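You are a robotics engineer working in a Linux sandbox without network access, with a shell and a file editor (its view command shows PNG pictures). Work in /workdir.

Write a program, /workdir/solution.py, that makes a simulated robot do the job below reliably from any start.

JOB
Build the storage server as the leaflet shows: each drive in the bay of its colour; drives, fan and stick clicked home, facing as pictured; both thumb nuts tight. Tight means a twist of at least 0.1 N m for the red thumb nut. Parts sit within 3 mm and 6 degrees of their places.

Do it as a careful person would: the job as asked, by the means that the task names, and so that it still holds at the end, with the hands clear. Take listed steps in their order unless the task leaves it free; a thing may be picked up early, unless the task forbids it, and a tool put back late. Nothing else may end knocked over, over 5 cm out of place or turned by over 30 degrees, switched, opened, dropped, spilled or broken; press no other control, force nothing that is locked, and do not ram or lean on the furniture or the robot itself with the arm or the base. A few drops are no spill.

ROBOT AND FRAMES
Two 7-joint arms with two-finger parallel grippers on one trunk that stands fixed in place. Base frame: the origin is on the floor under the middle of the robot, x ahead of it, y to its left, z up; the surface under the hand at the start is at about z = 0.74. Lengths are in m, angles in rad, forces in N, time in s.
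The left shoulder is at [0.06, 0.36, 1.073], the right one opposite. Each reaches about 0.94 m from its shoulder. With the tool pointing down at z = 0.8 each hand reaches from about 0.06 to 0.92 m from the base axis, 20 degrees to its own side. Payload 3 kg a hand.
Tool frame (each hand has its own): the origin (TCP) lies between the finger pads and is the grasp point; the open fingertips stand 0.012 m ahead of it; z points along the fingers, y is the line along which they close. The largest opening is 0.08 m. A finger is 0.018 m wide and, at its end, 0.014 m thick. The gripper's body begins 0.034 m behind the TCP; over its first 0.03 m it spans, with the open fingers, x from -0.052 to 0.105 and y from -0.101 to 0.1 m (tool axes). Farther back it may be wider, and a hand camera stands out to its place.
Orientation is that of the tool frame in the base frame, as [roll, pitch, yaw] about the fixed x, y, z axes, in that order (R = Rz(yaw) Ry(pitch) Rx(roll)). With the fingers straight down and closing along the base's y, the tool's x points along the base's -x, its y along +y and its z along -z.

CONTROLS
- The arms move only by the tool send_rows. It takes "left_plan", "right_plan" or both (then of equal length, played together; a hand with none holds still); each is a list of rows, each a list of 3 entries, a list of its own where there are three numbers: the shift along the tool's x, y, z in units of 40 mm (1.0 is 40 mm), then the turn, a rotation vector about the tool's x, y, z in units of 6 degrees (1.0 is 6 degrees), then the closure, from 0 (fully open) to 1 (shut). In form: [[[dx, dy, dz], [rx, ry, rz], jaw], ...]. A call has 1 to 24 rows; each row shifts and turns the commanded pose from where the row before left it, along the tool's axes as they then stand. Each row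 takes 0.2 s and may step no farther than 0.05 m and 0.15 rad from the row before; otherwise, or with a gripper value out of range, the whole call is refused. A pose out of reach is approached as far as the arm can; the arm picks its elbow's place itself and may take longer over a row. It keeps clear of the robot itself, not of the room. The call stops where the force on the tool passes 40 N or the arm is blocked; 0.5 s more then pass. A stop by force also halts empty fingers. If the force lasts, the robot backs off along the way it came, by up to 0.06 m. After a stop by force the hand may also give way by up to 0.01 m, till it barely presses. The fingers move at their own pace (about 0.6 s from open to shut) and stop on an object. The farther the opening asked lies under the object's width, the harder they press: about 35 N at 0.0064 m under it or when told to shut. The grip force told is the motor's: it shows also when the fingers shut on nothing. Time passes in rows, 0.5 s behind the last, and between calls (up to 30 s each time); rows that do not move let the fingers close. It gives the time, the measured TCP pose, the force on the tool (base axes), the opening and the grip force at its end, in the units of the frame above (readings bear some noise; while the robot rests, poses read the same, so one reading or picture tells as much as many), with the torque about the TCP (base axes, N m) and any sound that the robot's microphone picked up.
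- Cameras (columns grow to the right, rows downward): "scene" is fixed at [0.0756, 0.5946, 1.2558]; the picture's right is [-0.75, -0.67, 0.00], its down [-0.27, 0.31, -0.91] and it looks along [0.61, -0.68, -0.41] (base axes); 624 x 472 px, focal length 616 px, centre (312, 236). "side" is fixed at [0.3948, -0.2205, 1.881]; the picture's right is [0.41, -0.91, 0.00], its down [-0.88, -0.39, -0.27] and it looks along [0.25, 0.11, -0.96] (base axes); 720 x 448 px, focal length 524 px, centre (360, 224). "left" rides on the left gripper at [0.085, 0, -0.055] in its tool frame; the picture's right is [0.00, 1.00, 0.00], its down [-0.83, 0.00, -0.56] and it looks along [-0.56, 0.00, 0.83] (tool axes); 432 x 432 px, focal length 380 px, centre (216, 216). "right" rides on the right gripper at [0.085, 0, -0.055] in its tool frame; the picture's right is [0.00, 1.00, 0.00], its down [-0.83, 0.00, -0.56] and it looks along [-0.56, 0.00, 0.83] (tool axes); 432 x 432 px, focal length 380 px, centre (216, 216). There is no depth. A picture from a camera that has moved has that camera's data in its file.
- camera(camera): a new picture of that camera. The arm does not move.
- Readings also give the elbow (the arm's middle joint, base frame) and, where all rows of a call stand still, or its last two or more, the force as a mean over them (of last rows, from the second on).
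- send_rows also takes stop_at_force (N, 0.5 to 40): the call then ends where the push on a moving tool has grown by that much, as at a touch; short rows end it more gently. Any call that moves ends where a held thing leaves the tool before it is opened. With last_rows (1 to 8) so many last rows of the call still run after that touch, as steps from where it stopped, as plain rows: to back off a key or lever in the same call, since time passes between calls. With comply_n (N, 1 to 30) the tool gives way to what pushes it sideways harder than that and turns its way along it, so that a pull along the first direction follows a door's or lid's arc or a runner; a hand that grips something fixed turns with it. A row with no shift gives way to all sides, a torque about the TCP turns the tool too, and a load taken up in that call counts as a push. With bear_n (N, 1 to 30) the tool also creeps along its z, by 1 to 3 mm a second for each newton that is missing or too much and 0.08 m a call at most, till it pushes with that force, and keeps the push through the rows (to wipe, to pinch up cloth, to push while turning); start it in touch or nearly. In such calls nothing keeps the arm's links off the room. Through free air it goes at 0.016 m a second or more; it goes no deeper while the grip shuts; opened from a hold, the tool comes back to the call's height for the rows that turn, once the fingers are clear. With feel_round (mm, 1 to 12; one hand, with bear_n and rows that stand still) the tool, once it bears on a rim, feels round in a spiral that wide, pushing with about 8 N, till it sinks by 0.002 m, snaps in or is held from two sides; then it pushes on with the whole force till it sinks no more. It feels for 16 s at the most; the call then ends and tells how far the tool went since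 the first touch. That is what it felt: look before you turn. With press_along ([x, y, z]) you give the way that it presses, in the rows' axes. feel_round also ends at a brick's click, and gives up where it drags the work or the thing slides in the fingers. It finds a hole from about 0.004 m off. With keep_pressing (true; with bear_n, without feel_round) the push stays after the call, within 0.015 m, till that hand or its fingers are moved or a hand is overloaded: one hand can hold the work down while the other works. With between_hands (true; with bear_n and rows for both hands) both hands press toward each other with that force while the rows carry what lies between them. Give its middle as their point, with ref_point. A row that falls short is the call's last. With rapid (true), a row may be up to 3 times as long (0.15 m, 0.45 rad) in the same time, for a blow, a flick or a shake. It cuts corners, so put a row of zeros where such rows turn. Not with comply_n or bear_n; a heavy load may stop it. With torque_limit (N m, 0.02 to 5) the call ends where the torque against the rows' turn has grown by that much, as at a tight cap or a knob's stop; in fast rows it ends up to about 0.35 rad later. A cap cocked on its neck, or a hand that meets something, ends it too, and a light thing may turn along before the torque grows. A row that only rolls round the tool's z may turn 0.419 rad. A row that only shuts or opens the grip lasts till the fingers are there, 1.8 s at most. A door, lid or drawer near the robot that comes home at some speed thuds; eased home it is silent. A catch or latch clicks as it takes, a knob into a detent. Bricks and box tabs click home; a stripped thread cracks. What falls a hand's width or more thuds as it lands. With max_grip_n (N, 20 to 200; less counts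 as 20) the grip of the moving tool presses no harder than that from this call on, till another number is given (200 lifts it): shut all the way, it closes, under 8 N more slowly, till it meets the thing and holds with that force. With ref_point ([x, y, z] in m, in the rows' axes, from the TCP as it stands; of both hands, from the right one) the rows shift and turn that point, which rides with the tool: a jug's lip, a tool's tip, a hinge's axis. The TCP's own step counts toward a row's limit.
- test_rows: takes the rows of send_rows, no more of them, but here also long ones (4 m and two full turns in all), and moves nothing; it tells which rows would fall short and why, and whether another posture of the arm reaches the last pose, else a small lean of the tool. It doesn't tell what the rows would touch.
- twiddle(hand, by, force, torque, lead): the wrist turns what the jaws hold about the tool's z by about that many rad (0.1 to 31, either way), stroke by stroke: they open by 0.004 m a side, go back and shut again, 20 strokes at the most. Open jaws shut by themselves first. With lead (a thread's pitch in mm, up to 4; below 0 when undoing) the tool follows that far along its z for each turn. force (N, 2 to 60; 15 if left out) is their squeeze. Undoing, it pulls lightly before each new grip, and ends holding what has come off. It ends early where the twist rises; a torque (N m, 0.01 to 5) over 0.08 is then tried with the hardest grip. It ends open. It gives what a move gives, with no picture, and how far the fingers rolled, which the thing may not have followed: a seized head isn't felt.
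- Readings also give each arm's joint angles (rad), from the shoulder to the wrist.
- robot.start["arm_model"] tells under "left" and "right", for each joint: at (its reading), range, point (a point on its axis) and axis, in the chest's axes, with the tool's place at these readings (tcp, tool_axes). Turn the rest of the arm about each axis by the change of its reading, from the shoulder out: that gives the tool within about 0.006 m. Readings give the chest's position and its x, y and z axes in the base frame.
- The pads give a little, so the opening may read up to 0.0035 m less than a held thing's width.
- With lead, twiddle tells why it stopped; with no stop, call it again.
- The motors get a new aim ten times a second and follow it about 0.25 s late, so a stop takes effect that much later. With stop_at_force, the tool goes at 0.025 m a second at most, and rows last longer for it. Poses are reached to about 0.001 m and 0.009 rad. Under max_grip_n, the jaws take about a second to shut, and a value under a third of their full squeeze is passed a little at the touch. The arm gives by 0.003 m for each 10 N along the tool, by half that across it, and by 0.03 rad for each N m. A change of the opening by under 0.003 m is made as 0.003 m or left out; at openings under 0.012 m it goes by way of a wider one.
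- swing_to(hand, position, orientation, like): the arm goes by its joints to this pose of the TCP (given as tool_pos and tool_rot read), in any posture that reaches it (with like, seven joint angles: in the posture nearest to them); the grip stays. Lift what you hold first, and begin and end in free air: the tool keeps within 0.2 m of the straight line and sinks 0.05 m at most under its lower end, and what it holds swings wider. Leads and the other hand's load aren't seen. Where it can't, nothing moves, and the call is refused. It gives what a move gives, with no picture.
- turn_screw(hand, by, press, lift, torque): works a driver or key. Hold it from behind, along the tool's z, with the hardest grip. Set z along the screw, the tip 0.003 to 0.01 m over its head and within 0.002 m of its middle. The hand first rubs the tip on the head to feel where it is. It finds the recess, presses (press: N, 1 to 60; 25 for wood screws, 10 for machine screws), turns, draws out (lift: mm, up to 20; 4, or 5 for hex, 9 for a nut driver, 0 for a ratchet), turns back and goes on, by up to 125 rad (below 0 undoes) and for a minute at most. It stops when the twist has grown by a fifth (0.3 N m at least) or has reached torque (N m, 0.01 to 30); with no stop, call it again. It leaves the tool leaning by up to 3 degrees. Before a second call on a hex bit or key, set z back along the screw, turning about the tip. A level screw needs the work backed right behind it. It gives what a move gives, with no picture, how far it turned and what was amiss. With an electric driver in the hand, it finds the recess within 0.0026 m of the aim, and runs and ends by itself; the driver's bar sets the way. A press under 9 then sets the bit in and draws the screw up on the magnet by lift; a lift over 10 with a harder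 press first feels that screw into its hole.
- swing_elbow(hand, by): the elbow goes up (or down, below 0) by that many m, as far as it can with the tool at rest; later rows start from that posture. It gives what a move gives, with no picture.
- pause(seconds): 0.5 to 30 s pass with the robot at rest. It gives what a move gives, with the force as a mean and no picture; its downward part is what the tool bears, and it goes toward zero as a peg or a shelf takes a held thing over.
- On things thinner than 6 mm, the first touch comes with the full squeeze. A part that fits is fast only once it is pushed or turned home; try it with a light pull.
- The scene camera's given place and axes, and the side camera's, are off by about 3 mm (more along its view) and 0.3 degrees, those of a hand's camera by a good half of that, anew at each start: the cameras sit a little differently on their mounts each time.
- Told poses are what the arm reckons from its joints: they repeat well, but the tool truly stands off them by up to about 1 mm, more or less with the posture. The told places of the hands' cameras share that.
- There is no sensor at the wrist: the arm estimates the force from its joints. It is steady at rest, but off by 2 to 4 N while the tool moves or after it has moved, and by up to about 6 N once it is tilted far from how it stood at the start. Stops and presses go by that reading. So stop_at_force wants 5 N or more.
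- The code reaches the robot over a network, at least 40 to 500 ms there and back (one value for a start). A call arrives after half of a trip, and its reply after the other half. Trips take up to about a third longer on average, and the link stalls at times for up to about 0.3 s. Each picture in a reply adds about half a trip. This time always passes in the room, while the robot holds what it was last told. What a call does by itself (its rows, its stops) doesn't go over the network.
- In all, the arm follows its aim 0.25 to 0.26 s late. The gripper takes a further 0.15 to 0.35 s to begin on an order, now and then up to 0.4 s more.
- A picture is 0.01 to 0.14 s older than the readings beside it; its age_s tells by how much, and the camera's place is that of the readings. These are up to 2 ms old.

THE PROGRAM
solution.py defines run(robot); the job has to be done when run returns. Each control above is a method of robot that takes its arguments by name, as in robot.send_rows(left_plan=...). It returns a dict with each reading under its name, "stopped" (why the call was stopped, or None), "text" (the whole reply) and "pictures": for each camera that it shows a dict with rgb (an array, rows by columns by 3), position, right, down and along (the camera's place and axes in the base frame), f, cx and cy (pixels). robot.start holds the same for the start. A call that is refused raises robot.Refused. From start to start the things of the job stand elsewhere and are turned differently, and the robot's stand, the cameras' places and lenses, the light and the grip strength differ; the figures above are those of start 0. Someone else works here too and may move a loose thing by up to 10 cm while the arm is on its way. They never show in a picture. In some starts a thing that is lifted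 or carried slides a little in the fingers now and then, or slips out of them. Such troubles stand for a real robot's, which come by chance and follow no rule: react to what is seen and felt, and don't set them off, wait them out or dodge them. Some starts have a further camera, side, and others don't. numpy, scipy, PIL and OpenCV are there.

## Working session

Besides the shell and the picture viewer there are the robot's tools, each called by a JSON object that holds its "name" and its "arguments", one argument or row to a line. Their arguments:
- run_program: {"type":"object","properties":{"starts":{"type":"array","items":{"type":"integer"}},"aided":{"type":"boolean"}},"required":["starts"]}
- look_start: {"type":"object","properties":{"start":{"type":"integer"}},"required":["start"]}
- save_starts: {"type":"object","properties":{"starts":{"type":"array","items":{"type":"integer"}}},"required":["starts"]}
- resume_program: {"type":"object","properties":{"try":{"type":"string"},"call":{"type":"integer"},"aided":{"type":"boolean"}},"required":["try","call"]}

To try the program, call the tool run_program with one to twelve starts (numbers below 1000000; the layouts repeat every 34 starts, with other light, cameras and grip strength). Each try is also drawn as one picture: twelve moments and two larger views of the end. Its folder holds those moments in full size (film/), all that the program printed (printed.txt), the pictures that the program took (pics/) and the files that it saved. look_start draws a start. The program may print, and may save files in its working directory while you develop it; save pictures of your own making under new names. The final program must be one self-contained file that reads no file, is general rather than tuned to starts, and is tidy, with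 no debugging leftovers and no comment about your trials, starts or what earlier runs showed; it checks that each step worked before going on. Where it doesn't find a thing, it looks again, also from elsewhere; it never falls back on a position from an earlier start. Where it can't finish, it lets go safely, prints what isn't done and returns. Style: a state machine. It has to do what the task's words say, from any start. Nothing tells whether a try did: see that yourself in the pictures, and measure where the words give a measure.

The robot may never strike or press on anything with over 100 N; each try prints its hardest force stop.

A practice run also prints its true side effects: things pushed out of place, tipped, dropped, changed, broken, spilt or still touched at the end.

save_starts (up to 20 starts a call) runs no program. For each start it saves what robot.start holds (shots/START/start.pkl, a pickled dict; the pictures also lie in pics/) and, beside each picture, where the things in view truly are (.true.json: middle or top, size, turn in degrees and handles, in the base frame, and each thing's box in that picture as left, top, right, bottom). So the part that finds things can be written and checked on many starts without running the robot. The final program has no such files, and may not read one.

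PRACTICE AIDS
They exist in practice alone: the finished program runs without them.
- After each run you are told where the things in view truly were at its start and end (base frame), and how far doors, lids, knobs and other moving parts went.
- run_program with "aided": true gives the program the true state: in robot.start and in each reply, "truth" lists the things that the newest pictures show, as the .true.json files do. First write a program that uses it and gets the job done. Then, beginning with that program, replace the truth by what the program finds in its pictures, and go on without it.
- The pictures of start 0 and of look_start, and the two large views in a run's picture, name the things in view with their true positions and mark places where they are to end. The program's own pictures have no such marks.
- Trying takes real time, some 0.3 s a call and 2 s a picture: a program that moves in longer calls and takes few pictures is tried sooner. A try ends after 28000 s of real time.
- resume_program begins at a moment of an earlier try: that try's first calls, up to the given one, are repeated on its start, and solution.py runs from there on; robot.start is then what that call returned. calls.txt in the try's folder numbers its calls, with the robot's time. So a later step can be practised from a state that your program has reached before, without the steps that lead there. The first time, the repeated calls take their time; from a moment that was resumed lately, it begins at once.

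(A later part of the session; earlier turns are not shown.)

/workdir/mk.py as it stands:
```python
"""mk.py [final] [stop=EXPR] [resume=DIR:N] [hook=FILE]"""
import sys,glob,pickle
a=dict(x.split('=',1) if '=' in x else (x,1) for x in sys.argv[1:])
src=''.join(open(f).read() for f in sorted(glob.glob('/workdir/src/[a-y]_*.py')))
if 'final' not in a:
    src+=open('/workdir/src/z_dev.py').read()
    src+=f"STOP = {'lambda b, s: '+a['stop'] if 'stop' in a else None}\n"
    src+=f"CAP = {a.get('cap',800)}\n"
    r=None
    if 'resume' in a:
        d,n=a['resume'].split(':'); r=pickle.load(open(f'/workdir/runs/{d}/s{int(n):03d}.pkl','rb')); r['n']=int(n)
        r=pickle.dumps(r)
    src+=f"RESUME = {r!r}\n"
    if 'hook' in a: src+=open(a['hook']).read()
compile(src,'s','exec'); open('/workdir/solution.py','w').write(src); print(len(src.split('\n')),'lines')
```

View /workdir/tmp/a.png

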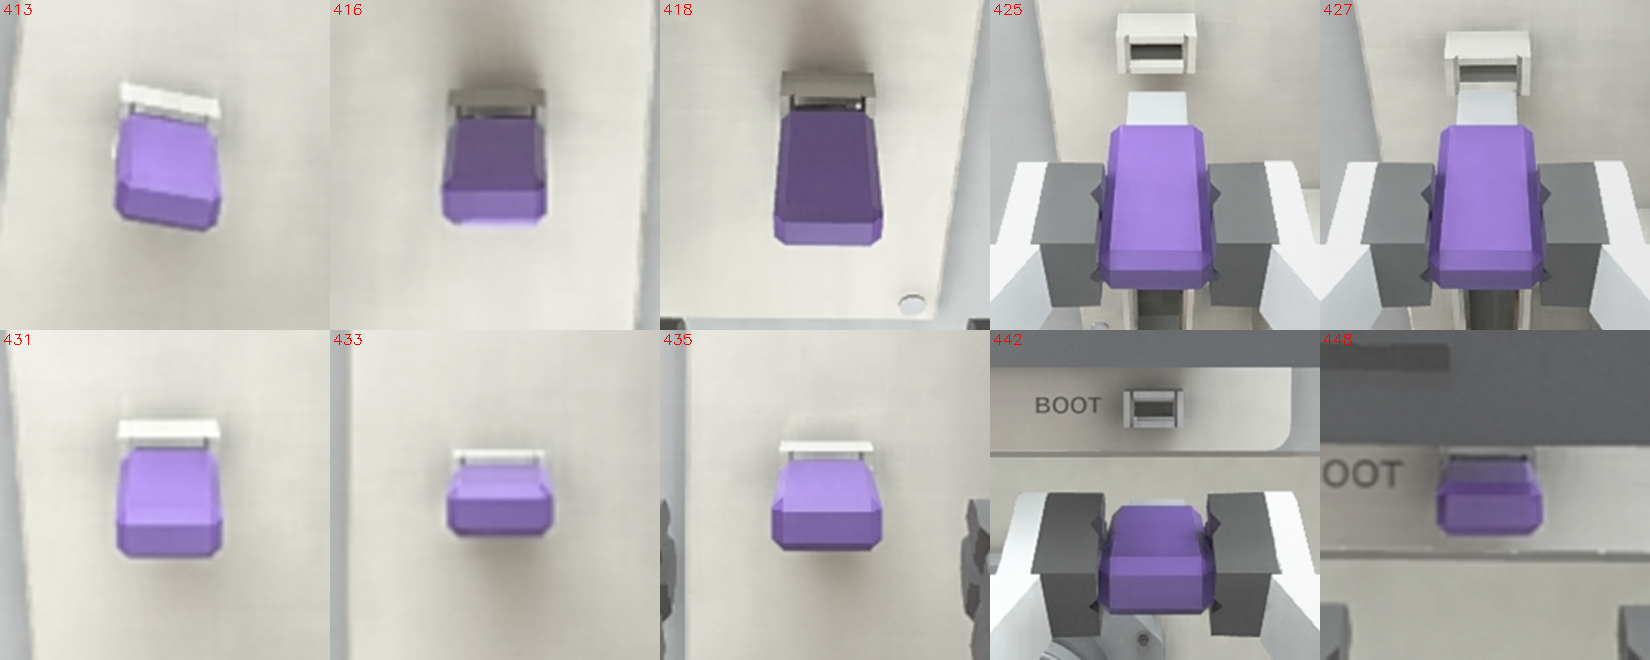

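```bash
cd /workdir && python mk.py cap=900 && rm -rf src_v40 && cp -r src src_v40
```

```text
2395 lines
```

{"name": "run_program", "arguments": {
  "starts": [1098,1099,1100,1101,1102,1103,1104,1105,1106,1107,1108,1109]
}}

```text
start 1098: the program ran to its end; ended at 1539 s after 440 calls; force stops 0; side effects: none; picture: runs/046_start1098/film.png
truly, at the start (base frame, m): server chassis middle [0.75, -0.019, 0.812], turned -86.0 degrees; dust filter middle [0.725, 0.245, 0.792], turned -90.0 degrees; clear side panel middle [0.586, -0.32, 0.795], turned -90.0 degrees; clear side panel middle [0.634, -0.32, 0.795], turned -90.0 degrees; server lid middle [0.777, -0.313, 0.754], turned -87.0 degrees; red taped drive middle [0.61, 0.211, 0.794], turned -90.0 degrees; yellow taped drive middle [0.61, 0.305, 0.794], turned -90.0 degrees; green taped drive middle [0.61, 0.164, 0.794], turned -90.0 degrees; blue taped drive middle [0.61, 0.258, 0.794], turned -90.0 degrees; server fan middle [0.886, 0.351, 0.752], turned 80.0 degrees; red thumb nut middle [0.53, 0.214, 0.747], turned 121.0 degrees; red thumb nut middle [0.623, -0.029, 0.747], turned -173.0 degrees; purple boot stick middle [0.71, 0.305, 0.765], turned -90.0 degrees
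truly, at the end (base frame, m): server chassis middle [0.601, -0.026, 0.812], turned -89.0 degrees; dust filter middle [0.613, 0.059, 0.816], turned -89.0 degrees; clear side panel middle [0.563, -0.027, 0.819], turned -89.0 degrees; clear side panel middle [0.669, -0.024, 0.819], turned -89.0 degrees; server lid middle [0.614, -0.025, 0.886], turned -89.0 degrees; red taped drive middle [0.614, 0.023, 0.82], turned -89.0 degrees; yellow taped drive middle [0.614, -0.009, 0.82], turned -89.0 degrees; green taped drive middle [0.615, -0.041, 0.82], turned -89.0 degrees; blue taped drive middle [0.616, -0.073, 0.82], turned -89.0 degrees; server fan middle [0.617, -0.112, 0.808], turned -89.0 degrees; red thumb nut middle [0.53, 0.214, 0.747], turned 121.0 degrees; red thumb nut middle [0.861, -0.112, 0.749], turned 56.0 degrees; purple boot stick middle [0.71, 0.305, 0.765], turned -90.0 degrees
truly, parts that move: shipping carton right flap turns from 0 (shut) to 200 (open) degrees: 150 at the start, 150 to 150 on the way, 150 at the end
CARRY: the fan slipped out
CARRY: the thumb nut slipped out
PICK: the right hand met something on its way down
PICK: the right hand met something on its way down
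PICK: the right hand met something on its way down
DRAG: the right hand did not arrive: no free way
DRAG: the right hand did not arrive: no free way
Not done: thumb nut, thumb nut, boot stick

start 1099: the program ran to its end; ended at 1250 s after 337 calls; force stops 0; side effects: none; picture: runs/046_start1099/film.png
truly, at the start (base frame, m): server chassis middle [0.733, -0.015, 0.812], turned -90.0 degrees; dust filter middle [0.725, 0.245, 0.792], turned -90.0 degrees; clear side panel middle [0.586, -0.32, 0.795], turned -90.0 degrees; clear side panel middle [0.634, -0.32, 0.795], turned -90.0 degrees; server lid middle [0.842, -0.426, 0.754], turned -179.0 degrees; red taped drive middle [0.61, 0.211, 0.794], turned -90.0 degrees; yellow taped drive middle [0.61, 0.305, 0.794], turned -90.0 degrees; green taped drive middle [0.61, 0.164, 0.794], turned -90.0 degrees; blue taped drive middle [0.61, 0.258, 0.794], turned -90.0 degrees; server fan middle [0.803, 0.354, 0.755], turned 42.0 degrees; red thumb nut middle [0.575, 0.111, 0.747], turned 55.0 degrees; red thumb nut middle [0.569, -0.114, 0.747], turned -176.0 degrees; purple boot stick middle [0.71, 0.305, 0.765], turned -90.0 degrees; leaflet middle [0.959, 0.02, 0.873], turned -91.0 degrees
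truly, at the end (base frame, m): server chassis middle [0.601, -0.026, 0.812], turned -90.0 degrees; dust filter middle [0.616, 0.059, 0.817], turned -89.0 degrees; clear side panel middle [0.564, -0.027, 0.819], turned -90.0 degrees; clear side panel middle [0.667, -0.026, 0.819], turned -90.0 degrees; server lid middle [0.616, -0.026, 0.886], turned -90.0 degrees; red taped drive middle [0.615, 0.022, 0.82], turned -89.0 degrees; yellow taped drive middle [0.615, -0.01, 0.82], turned -89.0 degrees; green taped drive middle [0.616, -0.042, 0.82], turned -90.0 degrees; blue taped drive middle [0.616, -0.074, 0.82], turned -90.0 degrees; server fan middle [0.616, -0.113, 0.808], turned -90.0 degrees; red thumb nut middle [0.614, 0.091, 0.883], turned 43.0 degrees; red thumb nut middle [0.616, -0.143, 0.883], turned 168.0 degrees; purple boot stick middle [0.538, -0.112, 0.789], turned -89.0 degrees
truly, parts that move: shipping carton right flap turns from 0 (shut) to 200 (open) degrees: 150 at the start, 150 to 150 on the way, 150 at the end
The server is built.

start 1100: the program ran to its end; ended at 1402 s after 337 calls; force stops 0; side effects: none; picture: runs/046_start1100/film.png
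truly, at the start (base frame, m): server chassis middle [0.717, -0.003, 0.812], turned 20.0 degrees; dust filter middle [0.725, 0.245, 0.792], turned -90.0 degrees; clear side panel middle [0.586, -0.32, 0.795], turned -90.0 degrees; clear side panel middle [0.634, -0.32, 0.795], turned -90.0 degrees; server lid middle [0.758, -0.386, 0.754], turned 86.0 degrees; red taped drive middle [0.61, 0.211, 0.794], turned -90.0 degrees; yellow taped drive middle [0.61, 0.305, 0.794], turned -90.0 degrees; green taped drive middle [0.61, 0.164, 0.794], turned -90.0 degrees; blue taped drive middle [0.61, 0.258, 0.794], turned -90.0 degrees; server fan middle [0.581, 0.381, 0.755], turned 90.0 degrees; red thumb nut middle [0.545, -0.264, 0.747], turned 103.0 degrees; red thumb nut middle [0.846, 0.209, 0.747], turned 89.0 degrees; purple boot stick middle [0.71, 0.305, 0.765], turned -90.0 degrees
truly, at the end (base frame, m): server chassis middle [0.601, -0.031, 0.812], turned -88.0 degrees; dust filter middle [0.612, 0.054, 0.816], turned -88.0 degrees; clear side panel middle [0.564, -0.033, 0.819], turned -88.0 degrees; clear side panel middle [0.666, -0.029, 0.819], turned -88.0 degrees; server lid middle [0.615, -0.031, 0.886], turned 92.0 degrees; red taped drive middle [0.613, 0.017, 0.82], turned -88.0 degrees; yellow taped drive middle [0.614, -0.015, 0.82], turned -88.0 degrees; green taped drive middle [0.616, -0.047, 0.82], turned -88.0 degrees; blue taped drive middle [0.617, -0.079, 0.82], turned -88.0 degrees; server fan middle [0.618, -0.118, 0.808], turned -88.0 degrees; red thumb nut middle [0.619, -0.148, 0.883], turned 99.0 degrees; red thumb nut middle [0.611, 0.086, 0.883], turned 79.0 degrees; purple boot stick middle [0.539, -0.119, 0.789], turned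 -88.0 degrees
The server is built.

start 1101: the program ran to its end; ended at 1282 s after 346 calls; force stops 1, the hardest at 40 N; side effects: none; picture: runs/046_start1101/film.png
truly, at the start (base frame, m): server chassis middle [0.759, -0.088, 0.812], turned -100.0 degrees; dust filter middle [0.725, 0.195, 0.792], turned -90.0 degrees; clear side panel middle [0.586, -0.37, 0.795], turned -90.0 degrees; clear side panel middle [0.634, -0.37, 0.795], turned -90.0 degrees; server lid middle [0.871, -0.4, 0.754], turned 0.0 degrees; red taped drive middle [0.61, 0.161, 0.794], turned -90.0 degrees; yellow taped drive middle [0.61, 0.255, 0.794], turned -90.0 degrees; green taped drive middle [0.61, 0.114, 0.794], turned -90.0 degrees; blue taped drive middle [0.61, 0.208, 0.794], turned -90.0 degrees; server fan middle [0.634, 0.341, 0.752], turned 143.0 degrees; red thumb nut middle [0.827, 0.1, 0.747], turned 107.0 degrees; red thumb nut middle [0.581, -0.138, 0.747], turned -171.0 degrees; purple boot stick middle [0.71, 0.255, 0.765], turned -90.0 degrees
truly, at the end (base frame, m): server chassis middle [0.602, -0.077, 0.812], turned -90.0 degrees; dust filter middle [0.616, 0.009, 0.816], turned -90.0 degrees; clear side panel middle [0.561, -0.077, 0.819], turned -90.0 degrees; clear side panel middle [0.667, -0.077, 0.819], turned -90.0 degrees; server lid middle [0.616, -0.077, 0.886], turned -90.0 degrees; red taped drive middle [0.616, -0.029, 0.82], turned -90.0 degrees; yellow taped drive middle [0.616, -0.061, 0.82], turned -90.0 degrees; green taped drive middle [0.616, -0.093, 0.82], turned -89.0 degrees; blue taped drive middle [0.616, -0.125, 0.82], turned -89.0 degrees; server fan middle [0.616, -0.164, 0.808], turned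 -90.0 degrees; red thumb nut middle [0.616, 0.04, 0.883], turned 92.0 degrees; red thumb nut middle [0.616, -0.194, 0.883], turned -123.0 degrees; purple boot stick middle [0.537, -0.161, 0.79], turned -90.0 degrees
truly, parts that move: shipping carton right flap turns from 0 (shut) to 200 (open) degrees: 150 at the start, 150 to 150 on the way, 150 at the end
The server is built.

start 1102: the program ran to its end; ended at 650 s after 230 calls; force stops 5, the hardest at 44 N; side effects: none; picture: runs/046_start1102/film.png
truly, at the start (base frame, m): server chassis middle [0.728, -0.042, 0.812], turned -85.0 degrees; dust filter middle [0.725, 0.245, 0.792], turned -90.0 degrees; clear side panel middle [0.586, -0.32, 0.795], turned -90.0 degrees; clear side panel middle [0.634, -0.32, 0.795], turned -90.0 degrees; server lid middle [0.789, -0.357, 0.754], turned 74.0 degrees; red taped drive middle [0.61, 0.211, 0.794], turned -90.0 degrees; yellow taped drive middle [0.61, 0.305, 0.794], turned -90.0 degrees; green taped drive middle [0.61, 0.164, 0.794], turned -90.0 degrees; blue taped drive middle [0.61, 0.258, 0.794], turned -90.0 degrees; server fan middle [0.827, 0.153, 0.752], turned -10.0 degrees; red thumb nut middle [0.565, -0.147, 0.747], turned -124.0 degrees; red thumb nut middle [0.53, -0.316, 0.747], turned 80.0 degrees; purple boot stick middle [0.71, 0.305, 0.765], turned -90.0 degrees
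truly, at the end (base frame, m): server chassis middle [0.602, -0.03, 0.812], turned -88.0 degrees; dust filter middle [0.725, 0.245, 0.792], turned -90.0 degrees; clear side panel middle [0.586, -0.32, 0.795], turned -90.0 degrees; clear side panel middle [0.634, -0.32, 0.795], turned -90.0 degrees; server lid middle [0.789, -0.357, 0.754], turned 74.0 degrees; red taped drive middle [0.614, 0.018, 0.82], turned -88.0 degrees; yellow taped drive middle [0.615, -0.014, 0.82], turned -88.0 degrees; green taped drive middle [0.616, -0.046, 0.82], turned -88.0 degrees; blue taped drive middle [0.617, -0.078, 0.82], turned -88.0 degrees; server fan middle [0.618, -0.117, 0.808], turned -88.0 degrees; red thumb nut middle [0.698, -0.351, 0.747], turned -123.0 degrees; red thumb nut middle [0.53, -0.316, 0.747], turned 80.0 degrees; purple boot stick middle [0.71, 0.305, 0.765], turned -90.0 degrees
CHECK: the fan is not home
Not done: fan, dust filter, side panel, side panel, lid, thumb nut, thumb nut, boot stick

start 1103: the program ran to its end; ended at 1341 s after 395 calls; force stops 0; side effects: none; picture: runs/046_start1103/film.png
truly, at the start (base frame, m): server chassis middle [0.737, -0.162, 0.812], turned -174.0 degrees; dust filter middle [0.725, 0.145, 0.792], turned -90.0 degrees; clear side panel middle [0.586, -0.42, 0.795], turned -90.0 degrees; clear side panel middle [0.634, -0.42, 0.795], turned -90.0 degrees; server lid middle [0.79, -0.422, 0.754], turned -103.0 degrees; red taped drive middle [0.61, 0.111, 0.794], turned -90.0 degrees; yellow taped drive middle [0.61, 0.205, 0.794], turned -90.0 degrees; green taped drive middle [0.61, 0.064, 0.794], turned -90.0 degrees; blue taped drive middle [0.61, 0.158, 0.794], turned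 -90.0 degrees; server fan middle [0.577, -0.016, 0.752], turned 173.0 degrees; red thumb nut middle [0.683, -0.008, 0.747], turned 12.0 degrees; red thumb nut middle [0.67, -0.37, 0.747], turned -161.0 degrees; purple boot stick middle [0.71, 0.205, 0.765], turned -90.0 degrees
truly, at the end (base frame, m): server chassis middle [0.602, -0.127, 0.812], turned -93.0 degrees; dust filter middle [0.621, -0.043, 0.816], turned -93.0 degrees; clear side panel middle [0.561, -0.124, 0.819], turned -93.0 degrees; clear side panel middle [0.667, -0.131, 0.819], turned -93.0 degrees; server lid middle [0.616, -0.127, 0.886], turned -93.0 degrees; red taped drive middle [0.618, -0.079, 0.82], turned -93.0 degrees; yellow taped drive middle [0.617, -0.111, 0.82], turned -93.0 degrees; green taped drive middle [0.615, -0.143, 0.82], turned -93.0 degrees; blue taped drive middle [0.613, -0.175, 0.82], turned -93.0 degrees; server fan middle [0.611, -0.214, 0.808], turned -93.0 degrees; red thumb nut middle [0.622, -0.01, 0.883], turned -7.0 degrees; red thumb nut middle [0.609, -0.244, 0.883], turned 179.0 degrees; purple boot stick middle [0.531, -0.208, 0.789], turned -93.0 degrees
truly, parts that move: shipping carton right flap turns from 0 (shut) to 200 (open) degrees: 150 at the start, 150 to 150 on the way, 150 at the end
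The server is built.

start 1104: the program ran to its end; ended at 999 s after 297 calls; force stops 0; side effects: none; picture: runs/046_start1104/film.png
truly, at the start (base frame, m): server chassis middle [0.79, -0.085, 0.812], turned 59.0 degrees; dust filter middle [0.775, 0.195, 0.792], turned -90.0 degrees; clear side panel middle [0.636, -0.37, 0.795], turned -90.0 degrees; clear side panel middle [0.684, -0.37, 0.795], turned -90.0 degrees; server lid middle [0.796, -0.449, 0.754], turned 84.0 degrees; red taped drive middle [0.66, 0.161, 0.794], turned -90.0 degrees; yellow taped drive middle [0.66, 0.255, 0.794], turned -90.0 degrees; green taped drive middle [0.66, 0.114, 0.794], turned -90.0 degrees; blue taped drive middle [0.66, 0.208, 0.794], turned -90.0 degrees; server fan middle [0.775, 0.13, 0.784], turned -90.0 degrees; red thumb nut middle [0.877, 0.122, 0.747], turned 161.0 degrees; red thumb nut middle [0.598, -0.416, 0.747], turned 121.0 degrees; purple boot stick middle [0.76, 0.255, 0.765], turned -90.0 degrees
truly, at the end (base frame, m): 
CARRY: the thumb nut slipped out
                                     ~~~~~~~~~~~~~~~~~~~~^^^^^^^^^^^^^^^^^^^^^^^^^^^^^^^^^^^^^^^^^^^
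  File "solution.py", line 247, in solve
    0.2 * Rotation.from_matrix(goals[:, :3, :3] @ tools[:, :3, :3].transpose(0, 2, 1)).as_rotvec()]
          ~~~~~~~~~~~~~~~~~~~~^^^^^^^^^^^^^^^^^^^^^^^^^^^^^^^^^^^^^^^^^^^^^^^^^^^^^^^^
  File "scipy/spatial/transform/_rotation.pyx", line 1143, in scipy.spatial.transform._rotation.Rotation.from_matrix
ValueError: Non-positive determinant (left-handed or null coordinate frame) in rotation matrix 0: [[ 0.   0.   0. ]
 [-0.1  0.   1. ]
 [ 0.   0.   0. ]].

start 1105: the program ran to its end; ended at 1399 s after 357 calls; force stops 3, the hardest at 46 N; side effects: none; picture: runs/046_start1105/film.png
truly, at the start (base frame, m): server chassis middle [0.753, -0.174, 0.812], turned 171.0 degrees; dust filter middle [0.775, 0.095, 0.792], turned -90.0 degrees; clear side panel middle [0.636, -0.47, 0.795], turned -90.0 degrees; clear side panel middle [0.684, -0.47, 0.795], turned -90.0 degrees; server lid middle [0.823, -0.546, 0.754], turned 99.0 degrees; red taped drive middle [0.66, 0.061, 0.794], turned -90.0 degrees; yellow taped drive middle [0.66, 0.155, 0.794], turned -90.0 degrees; green taped drive middle [0.66, 0.014, 0.794], turned -90.0 degrees; blue taped drive middle [0.66, 0.108, 0.794], turned -90.0 degrees; server fan middle [0.668, 0.239, 0.755], turned 90.0 degrees; red thumb nut middle [0.882, -0.329, 0.747], turned -138.0 degrees; red thumb nut middle [0.578, -0.145, 0.747], turned 46.0 degrees; purple boot stick middle [0.76, 0.155, 0.765], turned -90.0 degrees
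truly, at the end (base frame, m): server chassis middle [0.653, -0.18, 0.812], turned -92.0 degrees; dust filter middle [0.671, -0.096, 0.816], turned -93.0 degrees; clear side panel middle [0.613, -0.178, 0.819], turned -92.0 degrees; clear side panel middle [0.718, -0.183, 0.819], turned -92.0 degrees; server lid middle [0.667, -0.181, 0.886], turned 87.0 degrees; red taped drive middle [0.669, -0.132, 0.82], turned -92.0 degrees; yellow taped drive middle [0.668, -0.164, 0.82], turned -92.0 degrees; green taped drive middle [0.666, -0.196, 0.82], turned -93.0 degrees; blue taped drive middle [0.665, -0.228, 0.82], turned -93.0 degrees; server fan middle [0.663, -0.267, 0.808], turned -92.0 degrees; red thumb nut middle [0.662, -0.297, 0.883], turned -150.0 degrees; red thumb nut middle [0.672, -0.064, 0.883], turned 29.0 degrees; purple boot stick middle [0.584, -0.262, 0.789], turned -92.0 degrees
truly, parts that move: shipping carton right flap turns from 0 (shut) to 200 (open) degrees: 150 at the start, 150 to 150 on the way, 150 at the end
PICK: the left hand missed the fan
The server is built.

start 1106: the program ran to its end; ended at 1444 s after 441 calls; force stops 3, the hardest at 42 N; side effects: none; picture: runs/046_start1106/film.png
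truly, at the start (base frame, m): server chassis middle [0.798, -0.132, 0.812], turned -81.0 degrees; dust filter middle [0.775, 0.145, 0.792], turned -90.0 degrees; clear side panel middle [0.636, -0.42, 0.795], turned -90.0 degrees; clear side panel middle [0.684, -0.42, 0.795], turned -90.0 degrees; server lid middle [0.9, -0.482, 0.754], turned 142.0 degrees; red taped drive middle [0.66, 0.111, 0.794], turned -90.0 degrees; yellow taped drive middle [0.66, 0.205, 0.794], turned -90.0 degrees; green taped drive middle [0.66, 0.064, 0.794], turned -90.0 degrees; blue taped drive middle [0.66, 0.158, 0.794], turned -90.0 degrees; server fan middle [0.622, -0.127, 0.752], turned -50.0 degrees; red thumb nut middle [0.619, -0.004, 0.747], turned -24.0 degrees; red thumb nut middle [0.641, -0.054, 0.747], turned 25.0 degrees; purple boot stick middle [0.76, 0.205, 0.765], turned -90.0 degrees
truly, at the end (base frame, m): server chassis middle [0.654, -0.131, 0.812], turned -87.0 degrees; dust filter middle [0.664, -0.046, 0.817], turned -87.0 degrees; clear side panel middle [0.613, -0.134, 0.819], turned -87.0 degrees; clear side panel middle [0.722, -0.128, 0.819], turned -87.0 degrees; server lid middle [0.668, -0.131, 0.886], turned 93.0 degrees; red taped drive middle [0.665, -0.083, 0.82], turned -87.0 degrees; yellow taped drive middle [0.667, -0.114, 0.82], turned -87.0 degrees; green taped drive middle [0.668, -0.146, 0.82], turned -87.0 degrees; blue taped drive middle [0.67, -0.178, 0.82], turned -87.0 degrees; server fan middle [0.672, -0.217, 0.808], turned -86.0 degrees; red thumb nut middle [0.674, -0.247, 0.883], turned -30.0 degrees; red thumb nut middle [0.566, -0.139, 0.747], turned 12.0 degrees; purple boot stick middle [0.76, 0.205, 0.765], turned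 -90.0 degrees
truly, parts that move: shipping carton right flap turns from 0 (shut) to 200 (open) degrees: 150 at the start, 150 to 150 on the way, 150 at the end
CHECK: the fan is not home
PICK: the right hand met something on its way down
PICK: the right hand met something on its way down
PICK: the right hand met something on its way down
SURVEY: not found: thumb nut
SURVEY: not found: thumb nut
CHOOSE: no way to take the thumb nut
CHOOSE: no way to take the thumb nut
CHOOSE: no way to take the thumb nut
CHOOSE: no way to take the thumb nut
CHOOSE: no way to take the thumb nut
CHOOSE: no way to take the thumb nut
CHOOSE: no way to take the thumb nut
CHOOSE: no way to take the thumb nut
CHOOSE: no way to take the thumb nut
Not done: thumb nut, boot stick

start 1107: the program ran to its end; ended at 1355 s after 338 calls; force stops 0; side effects: none; picture: runs/046_start1107/film.png
truly, at the start (base frame, m): server chassis middle [0.734, -0.096, 0.812], turned -103.0 degrees; dust filter middle [0.725, 0.195, 0.792], turned -90.0 degrees; clear side panel middle [0.586, -0.37, 0.795], turned -90.0 degrees; clear side panel middle [0.634, -0.37, 0.795], turned -90.0 degrees; server lid middle [0.774, -0.392, 0.754], turned 96.0 degrees; red taped drive middle [0.61, 0.161, 0.794], turned -90.0 degrees; yellow taped drive middle [0.61, 0.255, 0.794], turned -90.0 degrees; green taped drive middle [0.61, 0.114, 0.794], turned -90.0 degrees; blue taped drive middle [0.61, 0.208, 0.794], turned -90.0 degrees; server fan middle [0.807, 0.223, 0.755], turned 0.0 degrees; red thumb nut middle [0.598, -0.184, 0.747], turned -20.0 degrees; red thumb nut middle [0.548, -0.203, 0.747], turned -115.0 degrees; purple boot stick middle [0.71, 0.255, 0.765],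 turned -90.0 degrees
truly, at the end (base frame, m): server chassis middle [0.601, -0.078, 0.812], turned -91.0 degrees; dust filter middle [0.617, 0.007, 0.816], turned -91.0 degrees; clear side panel middle [0.564, -0.078, 0.819], turned -91.0 degrees; clear side panel middle [0.67, -0.079, 0.819], turned -91.0 degrees; server lid middle [0.615, -0.078, 0.886], turned 90.0 degrees; red taped drive middle [0.616, -0.03, 0.82], turned -91.0 degrees; yellow taped drive middle [0.616, -0.062, 0.82], turned -90.0 degrees; green taped drive middle [0.615, -0.094, 0.82], turned -90.0 degrees; blue taped drive middle [0.615, -0.126, 0.82], turned -91.0 degrees; server fan middle [0.615, -0.165, 0.808], turned -91.0 degrees; red thumb nut middle [0.614, -0.195, 0.883], turned -33.0 degrees; red thumb nut middle [0.617, 0.039, 0.883], turned -131.0 degrees; purple boot stick middle [0.536, -0.162, 0.789], turned -91.0 degrees
truly, parts that move: shipping carton right flap turns from 0 (shut) to 200 (open) degrees: 150 at the start, 150 to 150 on the way, 150 at the end
The server is built.

start 1108: the program ran to its end; ended at 1123 s after 324 calls; force stops 0; side effects: none; picture: runs/046_start1108/film.png
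truly, at the start (base frame, m): server chassis middle [0.67, -0.123, 0.812], turned -103.0 degrees; dust filter middle [0.725, 0.145, 0.792], turned -90.0 degrees; clear side panel middle [0.586, -0.42, 0.795], turned -90.0 degrees; clear side panel middle [0.634, -0.42, 0.795], turned -90.0 degrees; server lid middle [0.906, -0.515, 0.754], turned 18.0 degrees; red taped drive middle [0.61, 0.111, 0.794], turned -90.0 degrees; yellow taped drive middle [0.61, 0.205, 0.794], turned -90.0 degrees; green taped drive middle [0.61, 0.064, 0.794], turned -90.0 degrees; blue taped drive middle [0.61, 0.158, 0.794], turned -90.0 degrees; server fan middle [0.61, 0.263, 0.755], turned 90.0 degrees; red thumb nut middle [0.796, 0.129, 0.747], turned 99.0 degrees; red thumb nut middle [0.534, -0.253, 0.747], turned -178.0 degrees; purple boot stick middle [0.71, 0.205, 0.765], turned -90.0 degrees
truly, at the end (base frame, m): server chassis middle [0.602, -0.129, 0.812], turned -91.0 degrees; dust filter middle [0.62, -0.044, 0.818], turned -91.0 degrees; clear side panel middle [0.565, -0.128, 0.819], turned -91.0 degrees; clear side panel middle [0.671, -0.131, 0.819], turned -91.0 degrees; server lid middle [0.617, -0.13, 0.886], turned -91.0 degrees; red taped drive middle [0.618, -0.081, 0.82], turned -91.0 degrees; yellow taped drive middle [0.617, -0.113, 0.82], turned -91.0 degrees; green taped drive middle [0.616, -0.145, 0.82], turned -91.0 degrees; blue taped drive middle [0.615, -0.177, 0.82], turned -91.0 degrees; server fan middle [0.615, -0.216, 0.808], turned -91.0 degrees; red thumb nut middle [0.796, 0.129, 0.747], turned 99.0 degrees; red thumb nut middle [0.614, -0.246, 0.883], turned 165.0 degrees; purple boot stick middle [0.71, 0.205, 0.765], turned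 -90.0 degrees
truly, parts that move: shipping carton right flap turns from 0 (shut) to 200 (open) degrees: 150 at the start, 150 to 150 on the way, 150 at the end
CARRY: the lid slipped out
CHOOSE: no way to take the thumb nut
CHOOSE: no way to take the thumb nut
CHOOSE: no way to take the thumb nut
CHOOSE: no way to take the thumb nut
CHOOSE: no way to take the thumb nut
CHOOSE: no way to take the thumb nut
CHOOSE: no way to take the thumb nut
CHOOSE: no way to take the thumb nut
CHOOSE: no way to take the thumb nut
CHOOSE: no way to take the thumb nut
CHOOSE: no way to take the thumb nut
CHOOSE: no way to take the thumb nut
Not done: thumb nut, boot stick

start 1109: the program ran to its end; ended at 1383 s after 352 calls; force stops 1, the hardest at 50 N; side effects: none; picture: runs/046_start1109/film.png
truly, at the start (base frame, m): server chassis middle [0.755, -0.062, 0.812], turned -100.0 degrees; dust filter middle [0.775, 0.195, 0.792], turned -90.0 degrees; clear side panel middle [0.636, -0.37, 0.795], turned -90.0 degrees; clear side panel middle [0.684, -0.37, 0.795], turned -90.0 degrees; server lid middle [0.822, -0.377, 0.754], turned -85.0 degrees; red taped drive middle [0.66, 0.161, 0.794], turned -90.0 degrees; yellow taped drive middle [0.66, 0.255, 0.794], turned -90.0 degrees; green taped drive middle [0.66, 0.114, 0.794], turned -90.0 degrees; blue taped drive middle [0.66, 0.208, 0.794], turned -90.0 degrees; server fan middle [0.888, 0.224, 0.752], turned -128.0 degrees; red thumb nut middle [0.605, -0.066, 0.747], turned 53.0 degrees; red thumb nut middle [0.892, -0.117, 0.747], turned -8.0 degrees; purple boot stick middle [0.76, 0.255, 0.765], turned -90.0 degrees
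truly, at the end (base frame, m): server chassis middle [0.652, -0.077, 0.812], turned -91.0 degrees; dust filter middle [0.667, 0.008, 0.816], turned -91.0 degrees; clear side panel middle [0.613, -0.077, 0.819], turned -91.0 degrees; clear side panel middle [0.719, -0.078, 0.819], turned -91.0 degrees; server lid middle [0.666, -0.077, 0.886], turned -90.0 degrees; red taped drive middle [0.666, -0.029, 0.82], turned -91.0 degrees; yellow taped drive middle [0.666, -0.061, 0.82], turned -90.0 degrees; green taped drive middle [0.666, -0.093, 0.82], turned -90.0 degrees; blue taped drive middle [0.666, -0.125, 0.82], turned -90.0 degrees; server fan middle [0.665, -0.164, 0.808], turned -91.0 degrees; red thumb nut middle [0.667, 0.04, 0.883], turned 50.0 degrees; red thumb nut middle [0.665, -0.194, 0.883], turned 31.0 degrees; purple boot stick middle [0.587, -0.162, 0.789], turned -91.0 degrees
truly, parts that move: shipping carton right flap turns from 0 (shut) to 200 (open) degrees: 150 at the start, 150 to 150 on the way, 150 at the end
The server is built.
```

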